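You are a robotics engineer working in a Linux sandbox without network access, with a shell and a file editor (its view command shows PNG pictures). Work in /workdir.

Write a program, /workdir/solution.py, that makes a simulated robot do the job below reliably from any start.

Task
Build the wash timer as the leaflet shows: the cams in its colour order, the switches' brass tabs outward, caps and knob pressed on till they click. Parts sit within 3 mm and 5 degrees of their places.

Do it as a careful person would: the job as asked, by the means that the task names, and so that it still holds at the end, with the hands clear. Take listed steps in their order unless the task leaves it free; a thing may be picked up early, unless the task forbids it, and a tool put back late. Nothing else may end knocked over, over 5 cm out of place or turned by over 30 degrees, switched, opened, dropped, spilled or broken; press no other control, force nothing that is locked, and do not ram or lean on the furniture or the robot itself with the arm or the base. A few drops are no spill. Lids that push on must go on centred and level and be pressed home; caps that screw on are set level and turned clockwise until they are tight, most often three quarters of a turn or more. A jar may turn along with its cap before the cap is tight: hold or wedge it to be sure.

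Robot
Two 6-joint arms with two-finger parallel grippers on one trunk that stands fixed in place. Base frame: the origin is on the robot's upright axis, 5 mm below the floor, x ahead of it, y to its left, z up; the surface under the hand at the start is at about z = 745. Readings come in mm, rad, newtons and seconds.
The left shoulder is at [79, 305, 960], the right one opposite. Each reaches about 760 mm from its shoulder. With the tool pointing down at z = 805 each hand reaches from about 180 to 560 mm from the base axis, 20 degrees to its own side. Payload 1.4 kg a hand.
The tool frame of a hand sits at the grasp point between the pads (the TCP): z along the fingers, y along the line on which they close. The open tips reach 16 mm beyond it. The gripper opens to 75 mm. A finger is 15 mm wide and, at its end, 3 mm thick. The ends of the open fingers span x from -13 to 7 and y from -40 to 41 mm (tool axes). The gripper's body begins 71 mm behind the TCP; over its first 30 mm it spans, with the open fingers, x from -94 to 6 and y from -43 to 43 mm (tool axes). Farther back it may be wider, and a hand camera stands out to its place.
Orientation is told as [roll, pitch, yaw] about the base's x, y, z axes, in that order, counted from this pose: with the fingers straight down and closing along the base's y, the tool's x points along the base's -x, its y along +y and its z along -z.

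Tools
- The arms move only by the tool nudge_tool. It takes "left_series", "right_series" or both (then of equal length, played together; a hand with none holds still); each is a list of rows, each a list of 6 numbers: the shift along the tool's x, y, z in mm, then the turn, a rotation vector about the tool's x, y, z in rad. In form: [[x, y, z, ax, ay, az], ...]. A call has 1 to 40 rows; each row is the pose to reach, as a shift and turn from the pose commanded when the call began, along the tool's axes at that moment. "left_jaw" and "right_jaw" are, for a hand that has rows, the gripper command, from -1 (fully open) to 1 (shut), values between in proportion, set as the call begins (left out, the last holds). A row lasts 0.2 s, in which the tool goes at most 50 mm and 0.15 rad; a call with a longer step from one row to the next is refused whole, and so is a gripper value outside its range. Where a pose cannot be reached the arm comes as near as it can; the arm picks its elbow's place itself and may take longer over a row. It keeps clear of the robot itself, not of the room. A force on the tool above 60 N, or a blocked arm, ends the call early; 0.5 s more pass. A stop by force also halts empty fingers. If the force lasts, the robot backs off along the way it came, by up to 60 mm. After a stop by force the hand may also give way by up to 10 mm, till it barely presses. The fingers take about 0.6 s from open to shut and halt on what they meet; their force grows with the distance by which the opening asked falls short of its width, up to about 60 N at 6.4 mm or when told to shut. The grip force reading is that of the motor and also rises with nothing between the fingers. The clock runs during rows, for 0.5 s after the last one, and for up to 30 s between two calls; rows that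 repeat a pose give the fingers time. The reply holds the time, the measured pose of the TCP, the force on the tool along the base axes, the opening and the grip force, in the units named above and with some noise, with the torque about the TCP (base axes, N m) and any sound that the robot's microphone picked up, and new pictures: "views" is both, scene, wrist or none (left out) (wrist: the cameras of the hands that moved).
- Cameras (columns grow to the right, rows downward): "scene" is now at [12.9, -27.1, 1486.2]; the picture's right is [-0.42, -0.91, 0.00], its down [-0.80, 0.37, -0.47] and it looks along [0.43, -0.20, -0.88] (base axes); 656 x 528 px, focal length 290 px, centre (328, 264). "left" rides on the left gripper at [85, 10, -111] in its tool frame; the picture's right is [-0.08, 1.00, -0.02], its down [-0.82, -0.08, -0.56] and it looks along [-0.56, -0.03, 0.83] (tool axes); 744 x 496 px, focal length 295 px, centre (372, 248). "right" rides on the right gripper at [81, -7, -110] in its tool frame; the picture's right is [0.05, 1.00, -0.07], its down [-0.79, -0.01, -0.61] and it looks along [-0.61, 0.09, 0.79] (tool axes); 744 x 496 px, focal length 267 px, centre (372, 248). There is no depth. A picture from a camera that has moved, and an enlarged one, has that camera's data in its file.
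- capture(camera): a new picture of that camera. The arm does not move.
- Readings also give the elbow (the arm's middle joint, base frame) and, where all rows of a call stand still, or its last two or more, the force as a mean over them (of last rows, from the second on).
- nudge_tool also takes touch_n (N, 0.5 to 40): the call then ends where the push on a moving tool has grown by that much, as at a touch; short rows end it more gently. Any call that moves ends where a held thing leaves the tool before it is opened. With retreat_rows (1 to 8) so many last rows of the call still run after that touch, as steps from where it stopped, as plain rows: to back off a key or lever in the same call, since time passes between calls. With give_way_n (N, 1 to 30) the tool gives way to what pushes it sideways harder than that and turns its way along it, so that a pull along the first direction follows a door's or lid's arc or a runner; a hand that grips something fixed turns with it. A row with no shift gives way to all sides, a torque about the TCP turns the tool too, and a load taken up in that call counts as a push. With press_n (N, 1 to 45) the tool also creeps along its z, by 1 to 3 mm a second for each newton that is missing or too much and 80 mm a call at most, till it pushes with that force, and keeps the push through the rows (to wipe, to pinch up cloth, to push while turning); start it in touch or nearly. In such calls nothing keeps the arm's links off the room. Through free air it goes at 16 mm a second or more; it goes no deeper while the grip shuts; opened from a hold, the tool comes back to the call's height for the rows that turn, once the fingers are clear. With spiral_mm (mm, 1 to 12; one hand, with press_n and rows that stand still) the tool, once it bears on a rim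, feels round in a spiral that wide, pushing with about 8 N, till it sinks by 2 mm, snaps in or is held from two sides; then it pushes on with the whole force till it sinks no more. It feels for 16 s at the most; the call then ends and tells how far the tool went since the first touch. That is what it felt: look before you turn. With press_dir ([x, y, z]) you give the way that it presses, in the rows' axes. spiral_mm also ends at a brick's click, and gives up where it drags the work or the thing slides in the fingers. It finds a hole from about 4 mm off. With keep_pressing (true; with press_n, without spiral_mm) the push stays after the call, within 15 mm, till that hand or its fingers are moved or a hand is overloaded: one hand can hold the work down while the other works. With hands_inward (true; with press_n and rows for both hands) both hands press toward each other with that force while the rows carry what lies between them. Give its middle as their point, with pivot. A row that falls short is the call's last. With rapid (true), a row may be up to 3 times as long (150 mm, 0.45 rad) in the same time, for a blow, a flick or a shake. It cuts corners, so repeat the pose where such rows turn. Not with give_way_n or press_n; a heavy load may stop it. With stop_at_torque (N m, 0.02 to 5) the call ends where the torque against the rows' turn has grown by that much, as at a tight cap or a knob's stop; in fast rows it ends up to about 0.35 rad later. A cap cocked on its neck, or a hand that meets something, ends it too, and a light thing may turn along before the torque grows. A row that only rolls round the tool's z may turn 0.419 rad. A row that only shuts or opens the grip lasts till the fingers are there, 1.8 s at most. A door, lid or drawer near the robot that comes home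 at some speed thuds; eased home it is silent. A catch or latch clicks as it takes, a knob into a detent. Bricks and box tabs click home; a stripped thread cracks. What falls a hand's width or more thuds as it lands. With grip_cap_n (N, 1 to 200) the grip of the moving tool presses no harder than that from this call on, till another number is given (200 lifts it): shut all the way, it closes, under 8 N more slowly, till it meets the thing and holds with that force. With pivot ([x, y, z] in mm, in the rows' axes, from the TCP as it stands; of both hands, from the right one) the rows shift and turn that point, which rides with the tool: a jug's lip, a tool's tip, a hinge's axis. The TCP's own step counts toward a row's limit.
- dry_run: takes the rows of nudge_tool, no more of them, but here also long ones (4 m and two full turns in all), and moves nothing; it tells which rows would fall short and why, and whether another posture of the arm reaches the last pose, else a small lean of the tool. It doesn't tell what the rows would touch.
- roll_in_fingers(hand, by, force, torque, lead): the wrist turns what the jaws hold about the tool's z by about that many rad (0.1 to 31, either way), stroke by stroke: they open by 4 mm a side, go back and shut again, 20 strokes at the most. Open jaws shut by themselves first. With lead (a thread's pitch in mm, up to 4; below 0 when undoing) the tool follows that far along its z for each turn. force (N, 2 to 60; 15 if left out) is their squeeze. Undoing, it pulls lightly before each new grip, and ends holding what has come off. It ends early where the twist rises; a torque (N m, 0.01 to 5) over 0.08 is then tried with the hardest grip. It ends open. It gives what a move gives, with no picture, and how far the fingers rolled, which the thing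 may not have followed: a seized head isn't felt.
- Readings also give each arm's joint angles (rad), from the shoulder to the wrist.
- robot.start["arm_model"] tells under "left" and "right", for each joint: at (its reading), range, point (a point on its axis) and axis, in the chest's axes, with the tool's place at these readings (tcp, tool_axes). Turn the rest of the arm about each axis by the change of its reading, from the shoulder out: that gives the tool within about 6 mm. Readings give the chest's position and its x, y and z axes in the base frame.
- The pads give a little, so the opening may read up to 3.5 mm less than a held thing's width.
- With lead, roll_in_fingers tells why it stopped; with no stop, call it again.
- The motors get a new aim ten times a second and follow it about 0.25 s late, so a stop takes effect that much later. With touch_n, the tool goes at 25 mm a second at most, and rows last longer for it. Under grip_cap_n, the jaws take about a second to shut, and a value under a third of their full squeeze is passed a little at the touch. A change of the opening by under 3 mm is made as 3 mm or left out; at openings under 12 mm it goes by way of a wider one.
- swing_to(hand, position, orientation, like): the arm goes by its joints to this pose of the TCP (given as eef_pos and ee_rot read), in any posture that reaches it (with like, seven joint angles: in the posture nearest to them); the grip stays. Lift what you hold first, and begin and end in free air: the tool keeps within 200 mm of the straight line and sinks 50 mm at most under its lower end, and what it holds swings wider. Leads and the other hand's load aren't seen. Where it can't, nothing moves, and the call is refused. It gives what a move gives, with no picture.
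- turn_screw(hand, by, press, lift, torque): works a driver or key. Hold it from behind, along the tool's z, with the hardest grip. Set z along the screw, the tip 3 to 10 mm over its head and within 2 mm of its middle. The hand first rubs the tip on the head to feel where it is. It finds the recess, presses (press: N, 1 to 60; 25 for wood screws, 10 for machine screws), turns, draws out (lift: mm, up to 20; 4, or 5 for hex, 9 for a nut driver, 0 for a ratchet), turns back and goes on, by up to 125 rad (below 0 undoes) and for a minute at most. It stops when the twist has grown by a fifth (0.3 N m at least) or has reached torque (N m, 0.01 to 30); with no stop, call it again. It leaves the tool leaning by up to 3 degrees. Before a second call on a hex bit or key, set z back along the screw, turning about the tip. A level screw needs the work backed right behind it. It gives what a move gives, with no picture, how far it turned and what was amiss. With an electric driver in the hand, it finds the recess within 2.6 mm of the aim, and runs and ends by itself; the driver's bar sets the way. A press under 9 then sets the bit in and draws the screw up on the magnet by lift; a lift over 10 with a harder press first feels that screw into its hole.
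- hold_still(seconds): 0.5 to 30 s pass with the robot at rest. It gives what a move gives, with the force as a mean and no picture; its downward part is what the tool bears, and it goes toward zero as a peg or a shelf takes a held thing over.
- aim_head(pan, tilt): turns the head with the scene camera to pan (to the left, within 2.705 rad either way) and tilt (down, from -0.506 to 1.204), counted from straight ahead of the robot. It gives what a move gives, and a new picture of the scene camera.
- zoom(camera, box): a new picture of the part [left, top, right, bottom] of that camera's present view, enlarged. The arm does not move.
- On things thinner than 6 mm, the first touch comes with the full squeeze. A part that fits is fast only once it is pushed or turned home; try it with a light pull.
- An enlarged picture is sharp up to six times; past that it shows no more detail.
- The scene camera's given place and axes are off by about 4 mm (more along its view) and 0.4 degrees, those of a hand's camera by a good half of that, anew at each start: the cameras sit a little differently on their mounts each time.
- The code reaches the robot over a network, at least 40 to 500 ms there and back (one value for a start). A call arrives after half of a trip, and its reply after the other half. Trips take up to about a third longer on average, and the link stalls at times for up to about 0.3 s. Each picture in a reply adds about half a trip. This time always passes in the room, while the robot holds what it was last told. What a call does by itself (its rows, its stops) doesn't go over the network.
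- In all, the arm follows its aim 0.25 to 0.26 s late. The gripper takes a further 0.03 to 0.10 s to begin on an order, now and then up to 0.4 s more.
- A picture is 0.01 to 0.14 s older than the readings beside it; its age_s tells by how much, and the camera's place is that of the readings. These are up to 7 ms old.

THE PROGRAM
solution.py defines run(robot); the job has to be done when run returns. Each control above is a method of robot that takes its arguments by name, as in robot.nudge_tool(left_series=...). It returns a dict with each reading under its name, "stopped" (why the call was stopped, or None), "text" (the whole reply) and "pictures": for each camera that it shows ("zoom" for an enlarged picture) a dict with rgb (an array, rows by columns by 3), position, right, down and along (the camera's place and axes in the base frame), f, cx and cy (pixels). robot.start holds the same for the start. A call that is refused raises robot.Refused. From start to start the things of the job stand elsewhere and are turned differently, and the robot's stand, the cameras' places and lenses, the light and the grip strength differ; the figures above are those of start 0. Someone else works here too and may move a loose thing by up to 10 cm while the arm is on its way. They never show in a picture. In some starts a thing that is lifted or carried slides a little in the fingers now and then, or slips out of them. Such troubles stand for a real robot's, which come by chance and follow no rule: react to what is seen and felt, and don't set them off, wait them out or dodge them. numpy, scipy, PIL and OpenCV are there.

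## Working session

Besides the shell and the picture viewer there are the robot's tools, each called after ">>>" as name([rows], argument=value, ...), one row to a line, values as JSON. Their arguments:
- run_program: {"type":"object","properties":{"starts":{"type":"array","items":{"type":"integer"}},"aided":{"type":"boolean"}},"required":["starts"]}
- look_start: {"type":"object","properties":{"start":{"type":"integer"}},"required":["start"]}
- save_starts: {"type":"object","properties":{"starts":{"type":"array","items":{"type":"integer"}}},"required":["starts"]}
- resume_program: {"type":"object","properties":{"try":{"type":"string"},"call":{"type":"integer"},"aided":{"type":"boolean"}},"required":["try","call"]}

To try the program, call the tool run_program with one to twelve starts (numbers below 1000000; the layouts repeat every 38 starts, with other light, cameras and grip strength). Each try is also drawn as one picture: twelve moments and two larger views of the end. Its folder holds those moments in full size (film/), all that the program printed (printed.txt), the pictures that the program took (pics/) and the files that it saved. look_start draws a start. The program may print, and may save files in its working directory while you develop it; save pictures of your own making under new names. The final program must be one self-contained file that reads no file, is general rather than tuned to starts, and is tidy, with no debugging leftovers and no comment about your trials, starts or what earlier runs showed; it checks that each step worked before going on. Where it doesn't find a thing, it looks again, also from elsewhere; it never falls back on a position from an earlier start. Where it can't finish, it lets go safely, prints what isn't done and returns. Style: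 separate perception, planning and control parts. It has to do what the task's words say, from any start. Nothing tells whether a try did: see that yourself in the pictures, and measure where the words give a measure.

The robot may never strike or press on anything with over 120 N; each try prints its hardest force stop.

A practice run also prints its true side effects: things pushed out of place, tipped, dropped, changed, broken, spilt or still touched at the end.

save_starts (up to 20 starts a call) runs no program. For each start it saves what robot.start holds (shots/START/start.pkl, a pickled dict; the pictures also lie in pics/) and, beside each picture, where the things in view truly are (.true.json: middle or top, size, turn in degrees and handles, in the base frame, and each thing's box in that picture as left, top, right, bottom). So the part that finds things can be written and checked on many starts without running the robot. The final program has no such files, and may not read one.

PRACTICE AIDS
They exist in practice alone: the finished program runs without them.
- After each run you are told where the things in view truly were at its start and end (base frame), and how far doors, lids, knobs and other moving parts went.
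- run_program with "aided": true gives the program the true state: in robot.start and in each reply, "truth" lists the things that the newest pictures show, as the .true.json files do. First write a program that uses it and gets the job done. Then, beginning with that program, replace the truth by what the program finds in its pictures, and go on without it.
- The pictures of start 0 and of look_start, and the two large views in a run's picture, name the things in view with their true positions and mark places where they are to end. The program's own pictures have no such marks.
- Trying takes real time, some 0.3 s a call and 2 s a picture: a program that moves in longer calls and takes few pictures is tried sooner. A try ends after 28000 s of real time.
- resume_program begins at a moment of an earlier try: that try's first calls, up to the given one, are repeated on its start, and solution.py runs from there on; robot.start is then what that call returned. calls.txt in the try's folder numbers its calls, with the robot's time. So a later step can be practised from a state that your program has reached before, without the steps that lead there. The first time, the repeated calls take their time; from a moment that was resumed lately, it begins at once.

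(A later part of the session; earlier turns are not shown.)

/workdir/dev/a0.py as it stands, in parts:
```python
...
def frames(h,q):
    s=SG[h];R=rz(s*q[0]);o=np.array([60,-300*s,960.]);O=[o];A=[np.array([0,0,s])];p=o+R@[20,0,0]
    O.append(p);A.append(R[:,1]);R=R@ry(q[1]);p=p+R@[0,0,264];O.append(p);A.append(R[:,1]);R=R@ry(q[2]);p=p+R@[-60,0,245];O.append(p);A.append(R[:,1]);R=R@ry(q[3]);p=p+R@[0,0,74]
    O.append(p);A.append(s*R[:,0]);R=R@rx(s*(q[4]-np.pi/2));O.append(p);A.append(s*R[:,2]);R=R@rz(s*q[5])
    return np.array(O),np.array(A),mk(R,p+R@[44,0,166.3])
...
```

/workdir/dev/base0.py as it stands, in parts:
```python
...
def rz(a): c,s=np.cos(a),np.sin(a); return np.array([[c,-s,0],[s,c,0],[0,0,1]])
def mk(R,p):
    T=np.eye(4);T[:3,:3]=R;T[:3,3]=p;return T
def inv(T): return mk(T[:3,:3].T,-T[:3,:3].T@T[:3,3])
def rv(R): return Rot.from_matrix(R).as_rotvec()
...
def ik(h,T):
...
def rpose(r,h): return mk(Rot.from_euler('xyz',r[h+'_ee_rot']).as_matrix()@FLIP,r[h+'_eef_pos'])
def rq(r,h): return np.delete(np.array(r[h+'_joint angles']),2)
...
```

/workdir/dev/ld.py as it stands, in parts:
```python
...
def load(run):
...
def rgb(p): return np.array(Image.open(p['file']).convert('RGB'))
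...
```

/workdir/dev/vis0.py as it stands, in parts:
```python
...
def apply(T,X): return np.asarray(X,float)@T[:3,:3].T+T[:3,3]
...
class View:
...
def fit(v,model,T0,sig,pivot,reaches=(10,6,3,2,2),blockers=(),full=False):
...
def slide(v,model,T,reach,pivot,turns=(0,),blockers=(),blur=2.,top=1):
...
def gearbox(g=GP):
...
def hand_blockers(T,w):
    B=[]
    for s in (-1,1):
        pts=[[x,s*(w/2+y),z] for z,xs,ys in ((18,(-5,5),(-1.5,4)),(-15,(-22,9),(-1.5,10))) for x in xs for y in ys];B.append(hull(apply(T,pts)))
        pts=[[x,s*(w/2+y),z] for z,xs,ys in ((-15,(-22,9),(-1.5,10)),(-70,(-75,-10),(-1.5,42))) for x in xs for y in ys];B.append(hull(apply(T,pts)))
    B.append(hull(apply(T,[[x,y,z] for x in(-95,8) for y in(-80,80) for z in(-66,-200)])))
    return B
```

```bash
cd /workdir && cat dev/base0.py && cat dev/vis0.py
```

```text
import numpy as np, pickle, time
from scipy.spatial.transform import Rotation as Rot
np.set_printoptions(precision=2,suppress=True,linewidth=160)
FLIP=np.diag([-1.,1,-1])
LO=np.array([-2.58309,-1.53589,0.03491,-1.53589,0.03491,-2.05949]);HI=np.array([3.01942,2.05949,3.05433,1.53589,3.10669,2.05949])
def rx(a): c,s=np.cos(a),np.sin(a); return np.array([[1,0,0],[0,c,-s],[0,s,c]])
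def ry(a): c,s=np.cos(a),np.sin(a); return np.array([[c,0,s],[0,1,0],[-s,0,c]])
def rz(a): c,s=np.cos(a),np.sin(a); return np.array([[c,-s,0],[s,c,0],[0,0,1]])
def mk(R,p):
    T=np.eye(4);T[:3,:3]=R;T[:3,3]=p;return T
def inv(T): return mk(T[:3,:3].T,-T[:3,:3].T@T[:3,3])
def rv(R): return Rot.from_matrix(R).as_rotvec()
def rm(v): return Rot.from_rotvec(v).as_matrix()
SG={'left':-1,'right':1}
def fk(h,q):
    s=SG[h];R=rz(s*q[0]);p=np.array([60,-300*s,960.])+R@[20,0,0]
    R=R@ry(q[1]);p=p+R@[0,0,264];R=R@ry(q[2]);p=p+R@[-60,0,245];R=R@ry(q[3]);p=p+R@[0,0,74]
    R=R@rx(s*(q[4]-np.pi/2))@rz(s*q[5]);return mk(R,p+R@[44,0,166.3])
def ik(h,T):
    s=SG[h];R=T[:3,:3];w=T[:3,3]-R@[44,0,166.3]-[60,-300*s,960]
    a=np.arctan2(w[1],w[0]);M=rz(-a)@R
    pitch=np.arctan2(M[0,2],M[2,2])%(2*np.pi);M=ry(-pitch)@M
    b=np.arctan2(-M[1,2],M[2,2]);M=rx(-b)@M;c=np.arctan2(M[1,0],M[0,0])
    r=np.hypot(w[0],w[1])-20-74*np.sin(pitch);z=w[2]-74*np.cos(pitch)
    L=np.hypot(60,245);off=np.arctan2(60,245);ce=(r*r+z*z-264**2-L*L)/(2*264*L)
    if abs(ce)>1: return None
    e=np.arccos(ce);q2=np.arctan2(r,z)-np.arctan2(L*np.sin(e),264+L*np.cos(e))
    q=np.array([s*a,q2,e+off,pitch-q2-e-off,s*b+np.pi/2,s*c])
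    return q
def ok(q): return q is not None and (q>LO).all() and (q<HI).all()
def down(p,yaw=0,tilt=0): return mk(rz(yaw)@ry(-tilt)@FLIP,p)
def rpose(r,h): return mk(Rot.from_euler('xyz',r[h+'_ee_rot']).as_matrix()@FLIP,r[h+'_eef_pos'])
def rq(r,h): return np.delete(np.array(r[h+'_joint angles']),2)
LOG=[]
class Bot:
    def __init__(s,robot):
        s.robot=robot;s.r=robot.start;s.cmd={h:rpose(s.r,h) for h in SG};s.n=0
    def call(s,name,**k):
        t=time.time();r=getattr(s.robot,name)(**k);s.n+=1
        if 'left_eef_pos' in r: s.r=r
        e={a:b for a,b in r.items() if a!='pictures'}
        e['pictures']={c:{a:b for a,b in p.items() if a!='rgb'} for c,p in r.get('pictures',{}).items()}
        LOG.append(dict(n=s.n,name=name,args=k,reply=e,cmd=dict(s.cmd),last={a:b for a,b in s.r.items() if a not in('pictures','text')},wall=time.time()-t))
        return r
    def rows(s,h,Ts,**k):
        C=inv(s.cmd[h]);rows=[]
        for T in Ts:
            D=C@T;rows.append([float(x) for x in (*D[:3,3],*rv(D[:3,:3]))])
        s.cmd[h]=Ts[-1]
        if 'jaw' in k: k[h+'_jaw']=k.pop('jaw')
        return s.call('nudge_tool',**{h+'_series':rows},**k)
    def line(s,h,T,step=40,astep=.13,hold=0,**k):
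        A=s.cmd[h];w=rv(T[:3,:3]@A[:3,:3].T);d=T[:3,3]-A[:3,3]
        n=int(max(1,np.ceil(np.linalg.norm(d)/step),np.ceil(np.linalg.norm(w)/astep)))
        return s.rows(h,[mk(rm(w*i/n)@A[:3,:3],A[:3,3]+d*i/n) for i in range(1,n+1)]+[T]*hold,**k)
    def pose(s,h): return rpose(s.r,h)
    def err(s,h):
        P=s.pose(h);C=s.cmd[h];return P[:3,3]-C[:3,3],np.degrees(rv(P[:3,:3]@C[:3,:3].T))
    def show(s,h,tag=''):
        qc=ik(h,s.cmd[h]);qr=ik(h,s.pose(h))
        print(s.n,tag,'t',s.r['time'],'pos',s.r[h+'_eef_pos'],'err',*s.err(h),'dq',None if qc is None or qr is None else np.degrees(qr-qc),'F',s.r[h+'_contact_force'],'w',s.r[h+'_gripper_width'],s.r['stopped'] or '')
    def save(s): pickle.dump(LOG,open('log.pkl','wb'))
def proj(p,X):
    d=np.asarray(X,float)-p['position'];z=d@p['along']
    return np.stack([p['cx']+p['f']*(d@p['right'])/z,p['cy']+p['f']*(d@p['down'])/z],-1)
def jline(b,goal,hold=1,**k):
    q0={h:ik(h,b.cmd[h]) for h in goal}
    N=max(1,max(int(np.ceil(np.abs(goal[h]-q0[h]).sum()/.14)) for h in goal))
    while True:
        Ts={h:[fk(h,q0[h]+(goal[h]-q0[h])*i/N) for i in range(N+1)] for h in goal}
        if all(np.linalg.norm(A[:3,3]-B[:3,3])<48 for h in goal for A,B in zip(Ts[h],Ts[h][1:])): break
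        N+=1
    Ts={h:Ts[h][1:]+Ts[h][-1:]*hold for h in goal}
    for i in range(0,N+hold,40):
        rows={}
        for h in goal:
            C=inv(b.cmd[h]);rr=[]
            for T in Ts[h][i:i+40]:
                D=C@T;rr.append([float(x) for x in (*D[:3,3],*rv(D[:3,:3]))])
            rows[h+'_series']=rr;b.cmd[h]=T
        r=b.call('nudge_tool',**rows,**k)
        if r['stopped']: print('STOP',r['stopped'])
    return r
def camT(p):
    U,_,V=np.linalg.svd(np.stack([p['right'],p['down'],p['along']],1));return mk(U@V,p['position'])
def hand_zoom(b,h,X,z):
    p=b.robot.start['pictures'][h];M=inv(rpose(b.robot.start,h))@camT(p)
    Y=(inv(b.pose(h)@M)@np.r_[X,1])[:3];c=np.array([372,248])+p['f']*Y[:2]/Y[2];s=np.array([372,248])/z
    c=np.clip(c,s,[744,496]-s)
    return b.call('zoom',camera=h,box=[float(v) for v in (*(c-s),*(c+s))])
def zoom_at(b,p,X,half):
    c=proj(p,X);s=half*p['f']/((np.array(X)-p['position'])@p['along'])
    return b.call('zoom',camera='scene',box=[float(v) for v in (c[0]-s,c[1]-s*.805,c[0]+s,c[1]+s*.805)])
def park(h): return ik(h,down([50,-560*SG[h],1000],-1.6*SG[h]))
import cv2
def apply(T,X): return np.asarray(X,float)@T[:3,:3].T+T[:3,3]
def unit(v): return v/np.maximum(np.linalg.norm(v,axis=-1,keepdims=True),1e-12)
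class View:
    def __init__(s,p,T=None):
        s.rgb=np.asarray(p['rgb']);s.f=float(p['f']);s.c=np.array([p['cx'],p['cy']])-.5
        if T is None:
            U,_,V=np.linalg.svd(np.stack([p['right'],p['down'],p['along']],1));T=mk(U@V,p['position'])
        s.T=T;s.img=cv2.GaussianBlur(s.rgb.astype(np.float32),(0,0),.7);s.size=np.array(s.rgb.shape[1::-1]);s._o={}
    @property
    def eye(s): return s.T[:3,3]
    def project(s,X):
        Y=(np.asarray(X,float)-s.eye)@s.T[:3,:3];return s.c+s.f*Y[...,:2]/np.maximum(Y[...,2:],1.)
    def inside(s,u,m=2): return ((u>=m)&(u<=s.size-1-m)).all(-1)
    def sample(s,u,img=None):
        img=s.img if img is None else img
        v=u.reshape(-1,u.shape[-2] if u.ndim>2 else 1,2).astype(np.float32)
        return cv2.remap(img,v,None,cv2.INTER_LINEAR,borderMode=cv2.BORDER_REPLICATE).reshape(*u.shape[:-1],-1)
    def orient(s,blur):
        if blur not in s._o:
            gx=cv2.Sobel(s.img,-1,1,0)/8;gy=cv2.Sobel(s.img,-1,0,1)/8
            xx,yy,xy=(gx*gx).sum(2),(gy*gy).sum(2),(gx*gy).sum(2)
            s._o[blur]=cv2.GaussianBlur(np.dstack([xx-yy,2*xy])/(xx+yy+60)[...,None],(0,0),blur)
        return s._o[blur]
def circle(x,y,r,n=48):
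    a=np.arange(n)*2*np.pi/n;return np.stack([x+r*np.cos(a),y+r*np.sin(a)],1)
def rect(x0,y0,x1,y1): return np.array([[x0,y0],[x1,y0],[x1,y1],[x0,y1]],float)
def dee(r,flat,n=48):
    c=circle(0,0,r,n);c[:,1]=np.maximum(c[:,1],-flat);return c
def resample(poly,n):
    Q=np.vstack([poly,poly[:1]]);d=np.diff(Q,axis=0);L=np.r_[0,np.cumsum(np.linalg.norm(d,axis=1))]
    t=(np.arange(n)+.5)*L[-1]/n;i=np.searchsorted(L,t)-1;u=unit(d)[i]
    return Q[i]+u*(t-L[i])[:,None],u
def lift(P,z): return np.c_[P,np.full(len(P),float(z))]
class Prism:
    def __init__(s,name,outline,z0,z1,n,nz=0,top=1.,bottom=1.,side=1.,solid=True):
        s.name=name;s.outline=outline;s.z0=z0;s.z1=z1;s.nz=nz;s.w=(top,bottom,side);s.solid=solid and z1>z0
        s.P,s.U=resample(outline,n)
        a=np.arange(12)*np.pi/6;N=np.stack([np.cos(a),np.sin(a)],1)
        s.planes=np.vstack([np.c_[N,np.zeros(12),(outline@N.T).max(0)+.7],[0,0,1,z1-.2],[0,0,-1,-z0-.2]])
    def edges(s,eye):
        out=[]
        if s.w[0]: out.append((lift(s.P,s.z1),lift(s.U,0),s.w[0],np.ones(len(s.P),bool),'t'))
        if s.z1>s.z0:
            fr=lambda P,U:(eye[0]-P[:,0])*U[:,1]-(eye[1]-P[:,1])*U[:,0]
            if s.w[1]: out.append((lift(s.P,s.z0),lift(s.U,0),s.w[1],fr(s.P,s.U)>.15*(eye[2]-s.z0),'b'))
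            if s.w[2] and s.nz:
                d=s.outline-eye[:2];m=d.mean(0);a=np.arctan2(m[0]*d[:,1]-m[1]*d[:,0],d@m)
                z=s.z0+(np.arange(s.nz)+.5)/s.nz*(s.z1-s.z0)
                for i in (a.argmin(),a.argmax()):
                    out.append((np.c_[np.tile(s.outline[i],(s.nz,1)),z],np.tile([0,0,1. if i==a.argmin() else -1.],(s.nz,1)),s.w[2],np.full(s.nz,np.linalg.norm(m)>.15*(eye[2]-s.z0)),'s'))
        return out
def hidden(P,eye,planes):
    a=planes[:,3]-P@planes[:,:3].T;b=(eye-P)@planes[:,:3].T
    t=a/np.where(np.abs(b)<1e-9,1e-9,b)
    return np.maximum(np.where(b<0,t,0).max(1),0)<np.where(b>=0,t,1).min(1)
def model_edges(model,eye,keep=None):
    E=[(k,e) for k,p in enumerate(model) for e in p.edges(eye)]
    P=np.vstack([e[0] for k,e in E]);U=np.vstack([e[1] for k,e in E]);W=np.concatenate([np.full(len(e[0]),e[2]) for k,e in E])
    own=np.concatenate([np.full(len(e[0]),k) for k,e in E]);kind=np.concatenate([np.full(len(e[0]),e[4]) for k,e in E])
    if keep is None:
        keep=np.concatenate([e[3] for k,e in E])
        for k,p in enumerate(model):
            if p.solid: keep&=~hidden(P,eye,p.planes)|(own==k)
    return P,U,W,own,kind,keep
def normals(v,X,D):
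    u=v.project(X);t=unit(v.project(X+D*.1)-u);return u,np.stack([t[:,1],-t[:,0]],1),t
def find_edges(v,u,n,t,reach,k=3):
    step=.5 if reach<8 else 1.
    d=np.arange(-reach-1,reach+1.01,step)
    pr=sum(v.sample(u[:,None]+n[:,None]*d[None,:,None]+t[:,None]*a) for a in (-1,0,1))/3
    j=2 if step==.5 else 1
    g=np.linalg.norm(pr[:,j:]-pr[:,:-j],axis=2);d=(d[j:]+d[:-j])/2
    a,b,c=g[:,:-2],g[:,1:-1],g[:,2:]
    peak=np.where((b>=a)&(b>c),b,0);off=d[1:-1]+step*.5*(a-c)/np.minimum(a-2*b+c,-1e-6)
    i=np.argsort(-peak,axis=1)[:,:k]
    return np.take_along_axis(off,i,1),np.take_along_axis(peak,i,1)
def twist(x,pivot):
    R=rm(x[3:]);return mk(R,pivot-R@pivot+x[:3])
def fit(v,model,T0,sig,pivot,reaches=(10,6,3,2,2),blockers=(),full=False):
    x=np.zeros(6);T=T0;prior=np.diag(1/np.array(sig,float)**2)
    for reach in reaches:
        P,U,W,own,kind,keep=model_edges(model,apply(inv(T),v.eye))
        X=apply(T,P);keep&=v.inside(v.project(X),3)
        for B in blockers: keep&=~hidden(X,v.eye,B)
        P,U,W,X=P[keep],U[keep],W[keep],X[keep]
        if len(P)<10: return T,0.
        u,n,t=normals(v,X,U@T[:3,:3].T);off,g=find_edges(v,u,n,t,reach)
        good=(g>3)*g/(g+10)*(g/(g[:,:1]+1e-6))**.5
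        for s_ in (reach/2,reach/3,reach/4):
            X=apply(T,P);r=off-((v.project(X)-u)*n).sum(1)[:,None]
            w=good/(1+(r/s_)**2)**2;i=w.argmax(1)[:,None];r=np.take_along_axis(r,i,1)[:,0];w=np.take_along_axis(w,i,1)[:,0]*W
            Y=(X-v.eye)@v.T[:3,:3];Jc=np.c_[n,-(n*Y[:,:2]).sum(1)/Y[:,2]]*(v.f/Y[:,2:]);Jw=Jc@v.T[:3,:3].T
            J=np.c_[Jw,np.cross(X-pivot-x[:3],Jw)];w_=w/(2*s_)**2
            H=J.T@(J*w_[:,None])+prior;dx=np.linalg.solve(H,J.T@(w_*r)-prior@x)
            x=np.r_[x[:3]+dx[:3],rv(rm(dx[3:])@rm(x[3:]))];T=twist(x,pivot)@T0
    hit=(np.abs(r)<1)&(w>0);score=(hit*W).sum()/W.sum()
    if full: return T,score,dict(keep=keep,u=u,n=n,m=u+n*np.take_along_axis(off,i,1),w=w,r=r,own=own[keep],kind=kind[keep],hit=hit,cov=np.linalg.inv(H))
    return T,score
def slide(v,model,T,reach,pivot,turns=(0,),blockers=(),blur=2.,top=1):
    res=[];O=v.orient(blur);st=blur
    g=np.arange(-reach,reach+.1,st);S=np.stack(np.meshgrid(g,g),-1).reshape(-1,2)
    for a in turns:
        Ta=twist(np.array([0,0,0,0,0,a]),pivot)@T
        P,U,W,own,kind,keep=model_edges(model,apply(inv(Ta),v.eye));X=apply(Ta,P);keep&=v.inside(v.project(X),3)
        for B in blockers: keep&=~hidden(X,v.eye,B)
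        u,n,t=normals(v,X[keep],U[keep]@Ta[:3,:3].T)
        d=np.stack([n[:,0]**2-n[:,1]**2,2*n[:,0]*n[:,1]],1)
        sc=(v.sample(u[None]+S[:,None],O)*d).sum(2).mean(1);i=sc.argmax()
        z=(pivot-v.eye)@v.T[:3,2];Tb=Ta.copy();Tb[:3,3]+=v.T[:3,:2]@S[i]*z/v.f;res.append((sc[i],Tb))
    res.sort(key=lambda r:-r[0]);return [r[1] for r in res[:top]]
def draw(v,info,scale=2):
    I=cv2.resize(v.rgb,None,fx=scale,fy=scale,interpolation=cv2.INTER_CUBIC)
    for u,h in zip(info['u'],info['hit']):
        cv2.circle(I,tuple(int(round(a)) for a in ((u+.5)*scale-.5)*16),12,(0,255,0) if h else (255,0,0),-1,cv2.LINE_AA,4)
    return I
GP=dict(H=38,bx=103.8,by=49.,px=88,pr=3.92,ph=115.3,sr=4.92,sf=2.97,sh=124.1,qx=46,qy=13,qr=2.4,qh=96.6,kx0=34.2,kx1=57.7,ky=21.7,kh=45.5,dx=-51.6,dy=25.9,dr=17,dh=49,cx=95.7,cy=39.9,cr=2.6,ch=38,lx=75.2,ly0=-45.8,ly1=-30.2,lz=38,q0=-39.05,qp=17.28,qw=7.33,qy0=-44,qy1=-32)
def gearbox(g=GP):
    globals().update({'_'+k:v for k,v in g.items()})
    m=[Prism('box',rect(-_bx,-_by,_bx,_by),0,_H-.6,160,4,top=.3,bottom=.1,side=.1),
       Prism('shaft',dee(_sr,_sf),_H,_sh-1,12,24,top=.3,bottom=.2),
       Prism('plinth',rect(_kx0,-_ky,_kx1,_ky),_H,_kh,60,2,bottom=.5),Prism('disc',circle(_dx,_dy,_dr),_H,_dh,50,2,top=.5,bottom=.5),
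       Prism('label',rect(-_lx,_ly0,_lx,_ly1),_lz,_lz,110)]
    for s in (-1,1):
        m+=[Prism('post',circle(s*_px,0,_pr),_H,_ph-1,10,22,top=.3,bottom=.2),Prism('pin',circle(_qx,s*_qy,_qr),_kh,_qh-1,8,14,top=.3,bottom=0)]
        m+=[Prism('screw',circle(s*_cx,t*_cy,_cr),_ch,_ch,12) for t in (-1,1)]
    m+=[Prism('sq',rect(_q0+i*_qp-_qw,_qy0,_q0+i*_qp+_qw,_qy1),_lz,_lz,16,top=.5) for i in (0,2,3,4,5)]
    return m
from scipy.spatial import ConvexHull
def hull(P):
    e=np.unique(np.round(ConvexHull(P).equations,6),axis=0);return np.c_[e[:,:3],-e[:,3]]
def hand_blockers(T,w):
    B=[]
    for s in (-1,1):
        pts=[[x,s*(w/2+y),z] for z,xs,ys in ((18,(-5,5),(-1.5,4)),(-15,(-22,9),(-1.5,10))) for x in xs for y in ys];B.append(hull(apply(T,pts)))
        pts=[[x,s*(w/2+y),z] for z,xs,ys in ((-15,(-22,9),(-1.5,10)),(-70,(-75,-10),(-1.5,42))) for x in xs for y in ys];B.append(hull(apply(T,pts)))
    B.append(hull(apply(T,[[x,y,z] for x in(-95,8) for y in(-80,80) for z in(-66,-200)])))
    return B
```

```bash
cd /workdir && cat dev/e4.py && cat dev/ld.py dev/a0.py dev/mont.py && cat runs/006_start1/printed.txt | tail -40
```

```text
def see(b,h,G,M,w=75):
    p=b.call('capture',camera=h)['pictures'][h];v=View(p);Tr=b.pose(h);B=hand_blockers(Tr,w);pv=apply(G,[0,0,40])
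    res=[fit(v,M,T,[20]*3+[.1]*3,pv,blockers=B,reaches=(12,10,8,6,4,3,2,2)) for T in slide(v,M,G,36*v.f/267,pv,(-.06,0,.06),B,top=3,blur=2*v.f/267)]
    T,sc=max(res,key=lambda r:r[1]);return G@inv(T)@Tr,sc
def goto(b,h,T,n=3):
    jline(b,{h:ik(h,T)},hold=1)
    for i in range(n):
        c=ik(h,b.cmd[h])+ik(h,T)-ik(h,b.pose(h));b.rows(h,[fk(h,c)]*2)
def run(robot):
    b=Bot(robot);h='right';M=gearbox()
    try:
        g=[t for t in robot.start['truth'] if 'gear' in t['name']][0];gc=np.array(g['centre']);z0=g['foot_top_z'][0];gy=np.radians(g['yaw'])
        G=mk(rz(gy),[*gc[:2],z0])
        jline(b,{'left':park('left')})
        q=ik(h,down([gc[0]+20,gc[1],z0+175],0.3));jline(b,{h:q},hold=3)
        for j,A in enumerate([1.2,2.6,2.6,2.,1.6,1.6]):
            for k in [*range(1,9),*range(7,-9,-1),*range(-7,1)]:
                c=q.copy();c[j]+=np.radians(A*k/8);b.rows(h,[fk(h,c)]*(1 if j<3 else 3));b.call('capture',camera=h);LOG[-1]['sweep']=j
        p=robot.start['pictures']['scene']
        X=np.array([520,-300,1080.]);y=unit(p['position']-X);z=unit(np.array([1,0,0])-y[0]*y);T=mk(np.stack([np.cross(y,z),y,z],1),X)
        if not ok(ik(h,T)): T=T@mk(rz(np.pi),[0,0,0])
        jline(b,{h:ik(h,down([400,-300,1000],0))});jline(b,{h:ik(h,T)},hold=4,right_jaw=1);zoom_at(b,p,apply(T,[0,0,-70]),170);LOG[-1]['side']=1
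        jline(b,{h:ik(h,down([400,-300,1000],0))},right_jaw=0)
        r=b.call('swing_to',hand=h,position=[400,-290,1000],orientation=[0,0,0]);b.cmd[h]=down([400,-290,1000],0);b.show(h,'swing')
        b.rows(h,[b.cmd[h]]*3);b.show(h,'hold')
        for s_ in (1,-1,1): jline(b,{h:ik(h,down([400,-290,1000],0))+.05*s_},hold=3);b.show(h,'pm')
        yaw=(gy+np.pi/2)%np.pi-np.pi/2
        W=down([gc[0],gc[1],z0+160],yaw);C=np.eye(4)
        for i in range(2):
            goto(b,h,C@W);Tt,sc=see(b,h,G,M,38);C=b.pose(h)@inv(Tt);print(sc,Tt[:3,3]-W[:3,3])
        W[2,3]=z0+112;goto(b,h,C@W);b.rows(h,[b.cmd[h]]*5,jaw=1);b.show(h,'grip');b.call('capture',camera=h)
        for i in range(5):
            T=b.cmd[h].copy();T[2,3]+=8;b.line(h,T,step=3);b.show(h,'lift');print([t for t in b.call('capture',camera='scene')['truth'] if 'gear' in t['name']])
        zoom_at(b,p,gc,200)
        T=b.cmd[h].copy();T[:3,:3]=rz(.6)@T[:3,:3];T[:2,3]+=unit(gc[:2])*60;b.line(h,T,step=6,astep=.05);b.show(h,'carry');print([t for t in b.call('capture',camera='scene')['truth'] if 'gear' in t['name']])
        T=b.cmd[h].copy();T[2,3]-=42;b.line(h,T,step=4);b.rows(h,[b.cmd[h]]*5,jaw=0);T=b.cmd[h].copy();T[2,3]+=80;b.line(h,T,step=10)
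    finally: b.save()
import pickle, glob, json, numpy as np, os
from PIL import Image
def load(run):
    L=pickle.load(open(f'{run}/log.pkl','rb'))
    files=[f for f in glob.glob(f'{run}/pics/*.png') if not os.path.basename(f).startswith('000_')]
    files.sort(key=lambda f:(int(os.path.basename(f).split('_')[0]),f))
    k=0;P=[]
    for e in L:
        for c,p in e['reply'].get('pictures',{}).items():
            p['file']=files[k];k+=1;p['cam']=e['args'].get('camera',c);p['zoom']=c=='zoom';p['e']=e;P.append(p)
    return L,P
def rgb(p): return np.array(Image.open(p['file']).convert('RGB'))
def proj(p,X):
    d=np.asarray(X,float)-p['position'];z=d@p['along']
    return np.stack([p['cx']+p['f']*(d@p['right'])/z,p['cy']+p['f']*(d@p['down'])/z],-1)
import sys; sys.path.insert(0,'dev')
from base0 import *
from scipy.optimize import least_squares
D=pickle.load(open('tmp/poses.pkl','rb'))
def frames(h,q):
    s=SG[h];R=rz(s*q[0]);o=np.array([60,-300*s,960.]);O=[o];A=[np.array([0,0,s])];p=o+R@[20,0,0]
    O.append(p);A.append(R[:,1]);R=R@ry(q[1]);p=p+R@[0,0,264];O.append(p);A.append(R[:,1]);R=R@ry(q[2]);p=p+R@[-60,0,245];O.append(p);A.append(R[:,1]);R=R@ry(q[3]);p=p+R@[0,0,74]
    O.append(p);A.append(s*R[:,0]);R=R@rx(s*(q[4]-np.pi/2));O.append(p);A.append(s*R[:,2]);R=R@rz(s*q[5])
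    return np.array(O),np.array(A),mk(R,p+R@[44,0,166.3])
def grav(h,q):
    O,A,T=frames(h,q);ms=[(1,1.47,(O[1]+O[2])/2),(2,.98,(O[2]+O[3])/2),(3,.47,(O[3]+O[4])/2),(4,.4,O[4]),(5,.7,O[5]+T[:3,2]*75)]
    return np.array([sum(np.cross(c-O[j],[0,0,-9.81e-3*m])@A[j] for k,m,c in ms if k>=j) for j in range(6)])
if __name__=='__main__':
  for a,b in zip(D,D[1:]):
    if b['zoom'] and b['n']==a['n']+1 and a['s']==2: print('wide-zoom',b['Tt'][:3,3]-a['Tt'][:3,3],np.degrees(rv(b['Tt'][:3,:3]@a['Tt'][:3,:3].T)))
  for s in (2,9,10):
    for h in SG:
        E=[d for d in D if d['s']==s and d['h']==h and not d['zoom']]
        Q=[ik(h,d['Tr']) for d in E];Gv=[grav(h,q) for q in Q];Sg=[np.clip((ik(h,d['cmd'])-q)/.007,-1,1) for d,q in zip(E,Q)]
        def res(x,mode):
            out=[]
            for d,q,g,sg in zip(E,Q,Gv,Sg):
                dq=x[:6].copy()
                if mode>=1: dq+=x[12:18]*g
                if mode>=2: dq+=x[18:24]*sg
                T=fk(h,q+dq)@mk(rm(x[9:12]),x[6:9]);Tt=d['Tt'].copy();c=d['G'][:3,3];Tt=mk(rz(x[27]),c-rz(x[27])@c+x[24:27])@Tt
                out.append(np.r_[T[:3,3]-Tt[:3,3],np.degrees(rv(T[:3,:3]@Tt[:3,:3].T))*2])
            return np.r_[np.ravel(out),.3*x/np.r_[[.05]*6,[2]*3,[.005]*3,[.02]*6,[.01]*6,[.3]*3,.005]]
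        for mode in (0,1,2):
            r=least_squares(res,np.zeros(28),args=(mode,));x=r.x;e=r.fun[:len(E)*6].reshape(-1,6)
            print(s,h,mode,len(E),'rms',e.std(0)/[1,1,1,2,2,2],'off',np.degrees(x[:6]),'cam',x[6:9],*(['g',np.degrees(x[13:17])] if mode else []),*(['b',np.degrees(x[18:24])] if mode>1 else []))
import sys, numpy as np
from PIL import Image
def mont(ims,cols,out,scale=1.0):
    ims=[np.array(Image.open(f).convert('RGB')) if isinstance(f,str) else f for f in ims]
    H=max(i.shape[0] for i in ims);W=max(i.shape[1] for i in ims)
    rows=(len(ims)+cols-1)//cols
    M=np.zeros((rows*H,cols*W,3),np.uint8)
    for k,i in enumerate(ims):
        if i.ndim==2: i=np.dstack([i]*3)
        M[k//cols*H:k//cols*H+i.shape[0],k%cols*W:k%cols*W+i.shape[1]]=i
    im=Image.fromarray(M)
    if scale!=1: im=im.resize((int(im.width*scale),int(im.height*scale)),Image.LANCZOS)
    im.save(out)
if __name__=='__main__':
    mont(sys.argv[3:],int(sys.argv[1]),'tmp/m.png',float(sys.argv[2]))
393 swing t 253.6 pos [408.6, -288.4, 1003.6] err [8.6 1.6 3.6] [ 1.82 -2.55  1.93] dq [-0.35 -0.31 -0.76 -1.48 -1.81 -2.24] F [2.2, -1.7, 1.6] w 38.0 
394 hold t 254.8 pos [407.5, -290.4, 1002.6] err [ 7.5 -0.4  2.6] [ 0.69 -2.23  0.3 ] dq [-0.33 -0.32 -0.48 -1.44 -0.65 -0.62] F [3.3, -1.9, 2.9] w 38.0 
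395 pm t 256.6 pos [394.0, -280.8, 980.2] err [14.94 -0.12  2.01] [ 1.11 -5.26  0.1 ] dq [-0.46 -1.6   0.48 -4.22 -0.66 -0.64] F [-0.7, -2.1, 2.1] w 38.0 
396 pm t 258.9 pos [415.5, -301.3, 1015.4] err [ -3.56   0.05 -10.96] [-0.64  3.16 -0.38] dq [0.29 1.81 0.14 1.18 0.78 0.58] F [0.0, 0.6, -3.5] w 38.0 
397 pm t 260.5 pos [400.1, -284.1, 987.8] err [21.04 -3.42  9.61] [ 2.22 -7.14  0.43] dq [-1.37 -1.93 -1.21 -4.2  -1.6  -1.95] F [-0.5, -1.5, 1.7] w 38.0 
0.9114093959731543 [-4.32 -5.76 -3.66]
0.9444319964149674 [-1.73  1.26 -1.79]
412 grip t 277.6 pos [408.4, -232.9, 859.6] err [15.29  1.76 15.97] [ 0.75 -4.13 -0.08] dq [-0.14 -2.02 -1.38 -0.79 -0.14 -0.06] F [-2.1, 0.2, 3.0] w 7.7 
414 lift t 279.0 pos [407.3, -233.2, 860.2] err [14.19  1.46  8.57] [ 0.79 -3.96 -0.19] dq [-0.2  -1.46 -0.4  -2.18 -0.2   0.  ] F [-5.1, 0.1, -0.1] w 7.7 
[{'name': 'timer gearbox', 'centre': [401.0, -236.0, 808.0], 'size': [210.0, 100.0, 124.0], 'yaw': -12.0, 'tilt': 0, 'foot_top_z': [746.0, 870.0]}]
416 lift t 280.3 pos [407.2, -233.4, 860.7] err [14.09  1.26  1.07] [ 0.79 -3.96 -0.19] dq [-0.23 -0.86  0.52 -3.69 -0.2  -0.03] F [-8.8, -0.1, -4.5] w 7.7 
[{'name': 'timer gearbox', 'centre': [401.0, -236.0, 808.0], 'size': [210.0, 100.0, 124.0], 'yaw': -12.0, 'tilt': 0, 'foot_top_z': [746.0, 870.0]}]
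418 lift t 281.7 pos [407.1, -233.3, 861.3] err [13.99  1.36 -6.33] [ 0.8  -3.91 -0.2 ] dq [-0.22 -0.26  1.4  -5.13 -0.23 -0.02] F [-8.8, -0.5, -7.4] w 7.7 
[{'name': 'timer gearbox', 'centre': [401.0, -236.0, 808.0], 'size': [210.0, 100.0, 124.0], 'yaw': -12.0, 'tilt': 0, 'foot_top_z': [746.0, 870.0]}]
420 lift t 283.1 pos [407.0, -233.2, 861.9] err [ 13.89   1.46 -13.73] [ 0.76 -3.66 -0.09] dq [-0.19  0.49  2.08 -6.3  -0.22 -0.09] F [-9.2, -0.1, -11.9] w 7.7 
[{'name': 'timer gearbox', 'centre': [401.0, -235.0, 808.0], 'size': [210.0, 100.0, 124.0], 'yaw': -12.0, 'tilt': 0, 'foot_top_z': [746.0, 870.0]}]
422 lift t 284.4 pos [406.9, -233.3, 862.6] err [ 13.79   1.36 -21.03] [ 0.76 -3.42 -0.21] dq [-0.23  1.14  2.87 -7.5  -0.25 -0.01] F [-7.1, -0.1, -14.7] w 7.7 
[{'name': 'timer gearbox', 'centre': [401.0, -236.0, 808.0], 'size': [210.0, 100.0, 124.0], 'yaw': -12.0, 'tilt': 0, 'foot_top_z': [746.0, 870.0]}]
425 carry t 287.9 pos [446.6, -261.9, 862.7] err [  1.78   3.19 -20.93] [ 0.82 -0.58 -1.91] dq [-0.08  0.97  3.12 -4.77 -0.72  1.85] F [-14.0, -1.0, -15.0] w 7.8 
[{'name': 'timer gearbox', 'centre': [442.0, -266.0, 809.0], 'size': [210.0, 100.0, 124.0], 'yaw': 20.0, 'tilt': 1, 'foot_top_z': [746.0, 872.0]}]
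```

```bash
cd /workdir && cat runs/006_start9/printed.txt | head -8; cat > dev/s0.py <<'EOF'
import sys; sys.path.insert(0,'dev')
exec(open('dev/base0.py').read());exec(open('dev/vis0.py').read())
from ld import load,rgb
import json
M=gearbox();out=[]
for s in (1,9):
    L,P=load(f'runs/006_start{s}')
    st=pickle.load(open(f'shots/{s}/start.pkl','rb'))
    tr=json.load(open([f for f in __import__('glob').glob(f'shots/{s}/pics/*scene*.true.json')][0]))
    tr=tr if isinstance(tr,list) else tr.get('things',tr)
    g=[t for t in tr if 'gear' in t['name']][0];gc=np.array(g['centre']);z0=g['foot_top_z'][0];gy=np.radians(g['yaw'])
    G=mk(rz(gy),[*gc[:2],z0]);T=None
    for p in P:
        e=p['e']
        if 'side' in e: print(p['file'])
        if 'sweep' not in e: continue
        p['rgb']=rgb(p);v=View(p);Tr=rpose(e['last'],'right');B=hand_blockers(Tr,75);pv=apply(G,[0,0,40])
        if T is None:
            res=[fit(v,M,T,[20]*3+[.1]*3,pv,blockers=B,reaches=(12,10,8,6,4,3,2,2)) for T in slide(v,M,G,40,pv,(-.06,0,.06),B,top=3)]
            T,sc=max(res,key=lambda r:r[1])
        T,sc=fit(v,M,T,[20]*3+[.1]*3,pv,blockers=B,reaches=(4,3,2,2,2))
        out.append(dict(s=s,j=e['sweep'],Tr=Tr,Tt=G@inv(T)@Tr,cmd=e['cmd']['right'],sc=sc,cam=v.T,qj=rq(e['last'],'right')));del p['rgb']
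pickle.dump(out,open('tmp/sweep.pkl','wb'))
EOF
time python3 dev/s0.py; python3 -c "import matplotlib; print(matplotlib.__version__)"
```

```text
393 swing t 240.9 pos [403.8, -288.0, 1007.0] err [3.8 2.  7. ] [ 1.8  -1.57  1.92] dq [-0.27 -0.34 -1.36  0.12 -1.79 -2.17] F [0.4, -1.0, 2.5] w 38.1 
394 hold t 242.1 pos [401.4, -290.2, 1004.8] err [ 1.4 -0.2  4.8] [ 0.69 -0.91  0.41] dq [-0.28 -0.4  -0.68  0.15 -0.67 -0.68] F [4.3, -0.1, 3.3] w 38.1 
395 pm t 243.8 pos [382.4, -280.7, 983.0] err [ 3.34 -0.02  4.81] [ 1.05 -2.68  0.2 ] dq [-0.36 -1.85  0.84 -1.77 -0.77 -0.66] F [-1.3, -0.8, 1.3] w 38.1 
396 pm t 246.0 pos [414.3, -300.3, 1014.9] err [ -4.76   1.05 -11.46] [-0.64  2.88 -0.38] dq [0.43 1.13 1.21 0.49 0.79 0.72] F [-0.3, 1.1, -3.7] w 38.1 
397 pm t 248.2 pos [382.3, -281.4, 983.4] err [ 3.24 -0.72  5.21] [ 1.22 -2.73  0.18] dq [-0.53 -1.95  0.88 -1.78 -0.92 -0.83] F [0.2, -0.5, 2.0] w 38.1 
0.9127450980392157 [ 6.35 -8.01  0.55]
0.9168129938542582 [-0.48 -0.24 -2.55]
412 grip t 265.2 pos [422.7, -116.5, 854.1] err [ 1.77 -2.32  5.63] [-0.38 -1.16 -0.24] dq [-0.08 -1.17  0.47 -0.22  0.8   0.15] F [-4.7, -2.8, 1.9] w 7.7 
runs/006_start1/pics/423_zoom.png
runs/006_start9/pics/422_zoom.png
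real	0m18.227s
user	0m17.951s
sys	0m0.284s
Traceback (most recent call last):
  File "<string>", line 1, in <module>
    import matplotlib; print(matplotlib.__version__)
    ^^^^^^^^^^^^^^^^^
ModuleNotFoundError: No module named 'matplotlib'
```

```bash
cd /workdir && ls runs/006_start1/pics | grep png | wc -l; ls runs/006_start1/pics | grep png | tail -22; python3 - <<'EOF'
import sys; sys.path.insert(0,'dev')
exec(open('dev/base0.py').read())
from a0 import frames
D=pickle.load(open('tmp/sweep.pkl','rb'))
for s in (1,9):
  for j in range(6):
    E=[d for d in D if d['s']==s and d['j']==j]
    q=np.array([ik('right',d['Tr']) for d in E]);c=np.array([ik('right',d['cmd']) for d in E])
    O,A,T=frames('right',q[0]);ax=A[j]
    # true angle: least squares on twist
    tr=[]
    for d in E:
        w=rv(d['Tt'][:3,:3]@E[0]['Tt'][:3,:3].T);pt=np.array([0,0,100,1.]);dp=(d['Tt']@pt-E[0]['Tt']@pt)[:3]
        J=np.r_[np.cross(ax,(T@pt)[:3]-O[j]),ax*100];tr.append(J@np.r_[dp,w*100]/(J@J))
    print(s,j,'sc',min(d['sc'] for d in E).round(2));print(' c',np.degrees(c[:,j]-q[0,j]));print(' q',np.degrees(q[:,j]-q[0,j]));print(' t-q',np.degrees(np.array(tr)-q[:,j]+q[0,j]))
EOF
```

```text
206
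397_right.png
399_right.png
401_right.png
403_right.png
405_right.png
407_right.png
409_right.png
411_right.png
414_right.png
416_right.png
418_right.png
423_zoom.png
436_right.png
442_right.png
448_right.png
450_scene.png
452_scene.png
454_scene.png
456_scene.png
458_scene.png
459_zoom.png
461_scene.png
1 0 sc 0.84
 c [ 0.62  0.77  0.92  1.07  1.22  1.37  1.52  1.67  1.52  1.37  1.22  1.07  0.92  0.77  0.62  0.47  0.32  0.17  0.02 -0.13 -0.28 -0.43 -0.58 -0.73 -0.58 -0.43
 -0.28 -0.13  0.02  0.17  0.32  0.47]
 q [ 0.    0.07  0.3   0.45  0.62  0.98  1.09  1.28  1.26  1.25  1.23  1.14  1.11  1.05  0.92  0.88  0.86  0.69  0.68  0.36  0.2   0.19  0.05 -0.05 -0.09 -0.05
  0.03  0.14  0.2   0.23  0.25  0.26]
 t-q [ 0.    0.    0.01 -0.03  0.01 -0.03 -0.04 -0.09 -0.07 -0.06 -0.02  0.09  0.13  0.22  0.31  0.34  0.36  0.39  0.39  0.4   0.46  0.44  0.48  0.45  0.4   0.37
  0.31  0.23  0.14  0.09  0.07  0.06]
1 1 sc 0.85
 c [ 1.01  1.34  1.66  1.99  2.31  2.64  2.96  3.29  2.96  2.64  2.31  1.99  1.66  1.34  1.01  0.69  0.36  0.04 -0.29 -0.61 -0.94 -1.26 -1.59 -1.91 -1.59 -1.26
 -0.94 -0.61 -0.29  0.04  0.36  0.69]
 q [ 0.    0.02  0.43  0.74  1.41  1.36  1.77  1.84  2.16  2.13  2.14  2.13  2.14  2.05  2.04  2.04  2.05  2.04  1.43  1.44  0.9   0.29  0.18 -0.16 -0.31 -0.25
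 -0.19 -0.18 -0.08 -0.14 -0.11 -0.18]
 t-q [ 0.   -0.01 -0.04 -0.   -0.05  0.03 -0.06 -0.12  0.02  0.09  0.08  0.09  0.08  0.16  0.14  0.16  0.12  0.06  0.13  0.13  0.1   0.15  0.16  0.14  0.16  0.12
  0.   -0.01 -0.13 -0.04 -0.07 -0.  ]
1 2 sc 0.84
 c [-0.23  0.1   0.42  0.75  1.07  1.4   1.72  2.05  1.72  1.4   1.07  0.75  0.42  0.1  -0.23 -0.55 -0.88 -1.2  -1.53 -1.85 -2.18 -2.5  -2.83 -3.15 -2.83 -2.5
 -2.18 -1.85 -1.53 -1.2  -0.88 -0.55]
 q [ 0.   -0.04  0.11  0.02  0.2   0.64  1.18  1.51  1.5   1.54  1.5   1.46  1.29  0.83  0.53  0.04 -0.36 -0.4  -1.21 -1.16 -1.07 -1.58 -2.22 -2.16 -2.68 -2.67
 -2.7  -2.65 -2.41 -2.41 -1.51 -1.25]
 t-q [ 0.    0.02 -0.03  0.12  0.05  0.    0.11  0.03  0.04  0.06  0.12  0.   -0.07 -0.02 -0.06  0.03  0.11 -0.03  0.21  0.13  0.04  0.02  0.1   0.1   0.21  0.21
  0.22  0.2   0.1   0.1   0.09  0.16]
1 3 sc 0.86
 c [ 0.08  0.33  0.58  0.83  1.08  1.33  1.58  1.83  1.58  1.33  1.08  0.83  0.58  0.33  0.08 -0.17 -0.42 -0.67 -0.92 -1.17 -1.42 -1.67 -1.92 -2.17 -1.92 -1.67
 -1.42 -1.17 -0.92 -0.67 -0.42 -0.17]
 q [ 0.    0.12  0.12  0.25  0.28  0.48  0.81  1.18  1.21  1.2   1.02  1.13  1.09  0.98  0.57  0.57  0.42  0.29 -0.33 -0.23 -0.37 -1.04 -1.04 -1.23 -1.49 -1.5
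 -1.31 -1.3  -1.28 -1.26 -0.88 -0.97]
 t-q [ 0.   -0.11 -0.11 -0.14 -0.17 -0.22 -0.09 -0.06 -0.04 -0.03  0.24  0.16  0.19  0.3   0.26  0.27  0.29  0.26  0.24  0.16  0.23  0.28  0.28  0.2   0.31  0.3
  0.5   0.49  0.46  0.43  0.37  0.45]
1 4 sc 0.86
 c [ 0.34  0.54  0.74  0.94  1.14  1.34  1.54  1.74  1.54  1.34  1.14  0.94  0.74  0.54  0.34  0.14 -0.06 -0.26 -0.46 -0.66 -0.86 -1.06 -1.26 -1.46 -1.26 -1.06
 -0.86 -0.66 -0.46 -0.26 -0.06  0.14]
 q [ 0.    0.15  0.14  0.15  0.54  0.54  0.77  0.77  0.77  0.77  0.77  0.77  0.73  0.73  0.73  0.73  0.66  0.32  0.33  0.33  0.04 -0.25 -0.25 -0.53 -0.52 -0.52
 -0.46 -0.46 -0.46 -0.46 -0.44 -0.33]
 t-q [ 0.   -0.14 -0.11 -0.14 -0.17 -0.17 -0.03 -0.04 -0.02 -0.03  0.   -0.01  0.04  0.08  0.06  0.06  0.11  0.19  0.18  0.18  0.13  0.13  0.15  0.13  0.13  0.13
  0.05  0.05  0.06  0.04 -0.04 -0.12]
1 5 sc 0.87
 c [-0.29 -0.09  0.11  0.31  0.51  0.71  0.91  1.11  0.91  0.71  0.51  0.31  0.11 -0.09 -0.29 -0.49 -0.69 -0.89 -1.09 -1.29 -1.49 -1.69 -1.89 -2.09 -1.89 -1.69
 -1.49 -1.29 -1.09 -0.89 -0.69 -0.49]
 q [ 0.    0.01  0.01  0.01  0.01  0.07  0.07  0.58  0.58  0.57  0.57  0.52  0.52  0.52  0.42  0.42 -0.   -0.   -0.13 -0.81 -0.81 -0.79 -0.79 -1.24 -1.24 -1.23
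 -1.25 -1.25 -1.26 -1.22 -1.17 -1.18]
 t-q [ 0.   -0.02 -0.09 -0.09 -0.09 -0.1  -0.1  -0.14 -0.09 -0.08 -0.07 -0.02 -0.02 -0.02  0.04  0.04  0.07  0.07  0.09 -0.    0.02  0.03  0.03 -0.07 -0.07 -0.11
 -0.1  -0.09 -0.06 -0.07 -0.2  -0.19]
9 0 sc 0.9
 c [ 0.14  0.29  0.44  0.59  0.74  0.89  1.04  1.19  1.04  0.89  0.74  0.59  0.44  0.29  0.14 -0.01 -0.16 -0.31 -0.46 -0.61 -0.76 -0.91 -1.06 -1.21 -1.06 -0.91
 -0.76 -0.61 -0.46 -0.31 -0.16 -0.01]
 q [ 0.    0.02  0.01  0.11  0.32  0.44  0.56  0.68  0.68  0.63  0.6   0.64  0.58  0.44  0.36  0.35  0.34  0.29  0.02  0.01 -0.06 -0.4  -0.47 -0.65 -0.64 -0.62
 -0.58 -0.47 -0.4  -0.32 -0.27 -0.26]
 t-q [ 0.   -0.03 -0.01 -0.07 -0.07 -0.08 -0.04 -0.07 -0.02  0.    0.02  0.01  0.07  0.15  0.26  0.28  0.3   0.34  0.31  0.33  0.33  0.36  0.36  0.36  0.32  0.3
  0.28  0.17  0.13  0.06 -0.   -0.05]
9 1 sc 0.76
 c [ 0.98  1.31  1.63  1.96  2.28  2.61  2.93  3.26  2.93  2.61  2.28  1.96  1.63  1.31  0.98  0.66  0.33  0.01 -0.32 -0.64 -0.97 -1.29 -1.62 -1.94 -1.62 -1.29
 -0.97 -0.64 -0.32  0.01  0.33  0.66]
 q [ 0.   -0.01  0.07  0.68  0.72  1.56  1.55  1.54  1.61  1.66  1.74  1.72  1.64  1.7   1.61  1.64  1.64  1.68  1.72  1.56  1.11  0.65  0.63  0.21  0.08  0.08
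  0.13  0.21  0.12  0.1   0.17  0.14]
 t-q [ 0.    0.02 -0.07 -0.04 -0.1  -0.06 -0.04 -0.05 -0.1   0.03 -0.09 -0.07  0.02 -0.05  0.04  0.01  0.01 -0.   -0.03  0.11  0.26  0.23  0.19  0.1   0.11  0.12
  0.05  0.06  0.12  0.15  0.1   0.17]
9 2 sc 0.89
 c [ 0.53  0.85  1.18  1.5   1.83  2.15  2.48  2.8   2.48  2.15  1.83  1.5   1.18  0.85  0.53  0.2  -0.12 -0.45 -0.77 -1.1  -1.42 -1.75 -2.07 -2.4  -2.07 -1.75
 -1.42 -1.1  -0.77 -0.45 -0.12  0.2 ]
 q [ 0.    0.94  0.76  0.94  1.61  1.59  1.71  1.83  2.16  2.    1.83  1.88  1.59  1.04  0.89  0.5   0.36  0.09  0.05 -0.83 -1.57 -1.48 -1.49 -2.06 -2.4  -2.3
 -2.31 -1.15 -1.14 -0.92 -1.01 -0.94]
 t-q [ 0.   -0.08  0.17 -0.05 -0.18 -0.14  0.24  0.14 -0.15  0.05  0.17  0.   -0.16 -0.13  0.02 -0.19 -0.04 -0.25 -0.24 -0.15  0.11 -0.01 -0.18 -0.27  0.12  0.02
  0.02 -0.15 -0.09  0.02  0.13  0.14]
9 3 sc 0.89
 c [-0.1   0.15  0.4   0.65  0.9   1.15  1.4   1.65  1.4   1.15  0.9   0.65  0.4   0.15 -0.1  -0.35 -0.6  -0.85 -1.1  -1.35 -1.6  -1.85 -2.1  -2.35 -2.1  -1.85
 -1.6  -1.35 -1.1  -0.85 -0.6  -0.35]
 q [ 0.   -0.14  0.27  0.22  0.42  1.16  0.99  1.06  1.    1.42  1.11  1.25  1.13  0.96  1.08  0.77 -0.35 -0.14 -0.21 -0.43 -0.45 -1.08 -1.11 -1.62 -1.48 -1.66
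 -1.46 -1.55 -1.21 -1.3  -0.96 -0.9 ]
 t-q [ 0.    0.13  0.02  0.06 -0.06 -0.09  0.06  0.    0.06 -0.12  0.14  0.04 -0.03  0.11  0.01  0.1   0.12 -0.08 -0.01  0.08  0.11  0.32  0.28  0.24  0.07  0.22
  0.03  0.11  0.17  0.25  0.08  0.18]
9 4 sc 0.9
 c [ 0.6  0.8  1.   1.2  1.4  1.6  1.8  2.   1.8  1.6  1.4  1.2  1.   0.8  0.6  0.4  0.2 -0.  -0.2 -0.4 -0.6 -0.8 -1.  -1.2 -1.  -0.8 -0.6 -0.4 -0.2 -0.   0.2
  0.4]
 q [ 0.   -0.01  0.23  0.22  0.27  0.68  0.74  1.36  1.36  1.36  1.28  1.28  1.18  1.21  1.21  1.21  0.98  0.87  0.64  0.47  0.34  0.07 -0.22 -0.4  -0.4  -0.41
 -0.4  -0.4  -0.22 -0.23 -0.23 -0.11]
 t-q [ 0.   -0.01 -0.01  0.01 -0.05 -0.1  -0.12 -0.06 -0.07 -0.07  0.05  0.05  0.13  0.08  0.07  0.09  0.2   0.15  0.25  0.17  0.19  0.16  0.21  0.21  0.21  0.21
  0.17  0.16  0.01  0.03  0.03 -0.06]
9 5 sc 0.87
 c [ 0.58  0.78  0.98  1.18  1.38  1.58  1.78  1.98  1.78  1.58  1.38  1.18  0.98  0.78  0.58  0.38  0.18 -0.02 -0.22 -0.42 -0.62 -0.82 -1.02 -1.22 -1.02 -0.82
 -0.62 -0.42 -0.22 -0.02  0.18  0.38]
 q [ 0.    0.05  0.08  0.7   0.83  0.83  0.83  1.52  1.52  1.52  1.46  1.46  1.46  1.38  1.39  1.39  0.94  0.94  0.3   0.3   0.21  0.21 -0.41 -0.41 -0.41 -0.41
 -0.36 -0.36 -0.41 -0.41 -0.41 -0.31]
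 t-q [ 0.   -0.01 -0.01 -0.05 -0.07 -0.07 -0.13 -0.11 -0.11 -0.13 -0.08  0.    0.01  0.08  0.08  0.07  0.1   0.09  0.05  0.05  0.11  0.11  0.07  0.07  0.07  0.07
  0.08  0.1   0.05  0.06  0.06  0.09]
```

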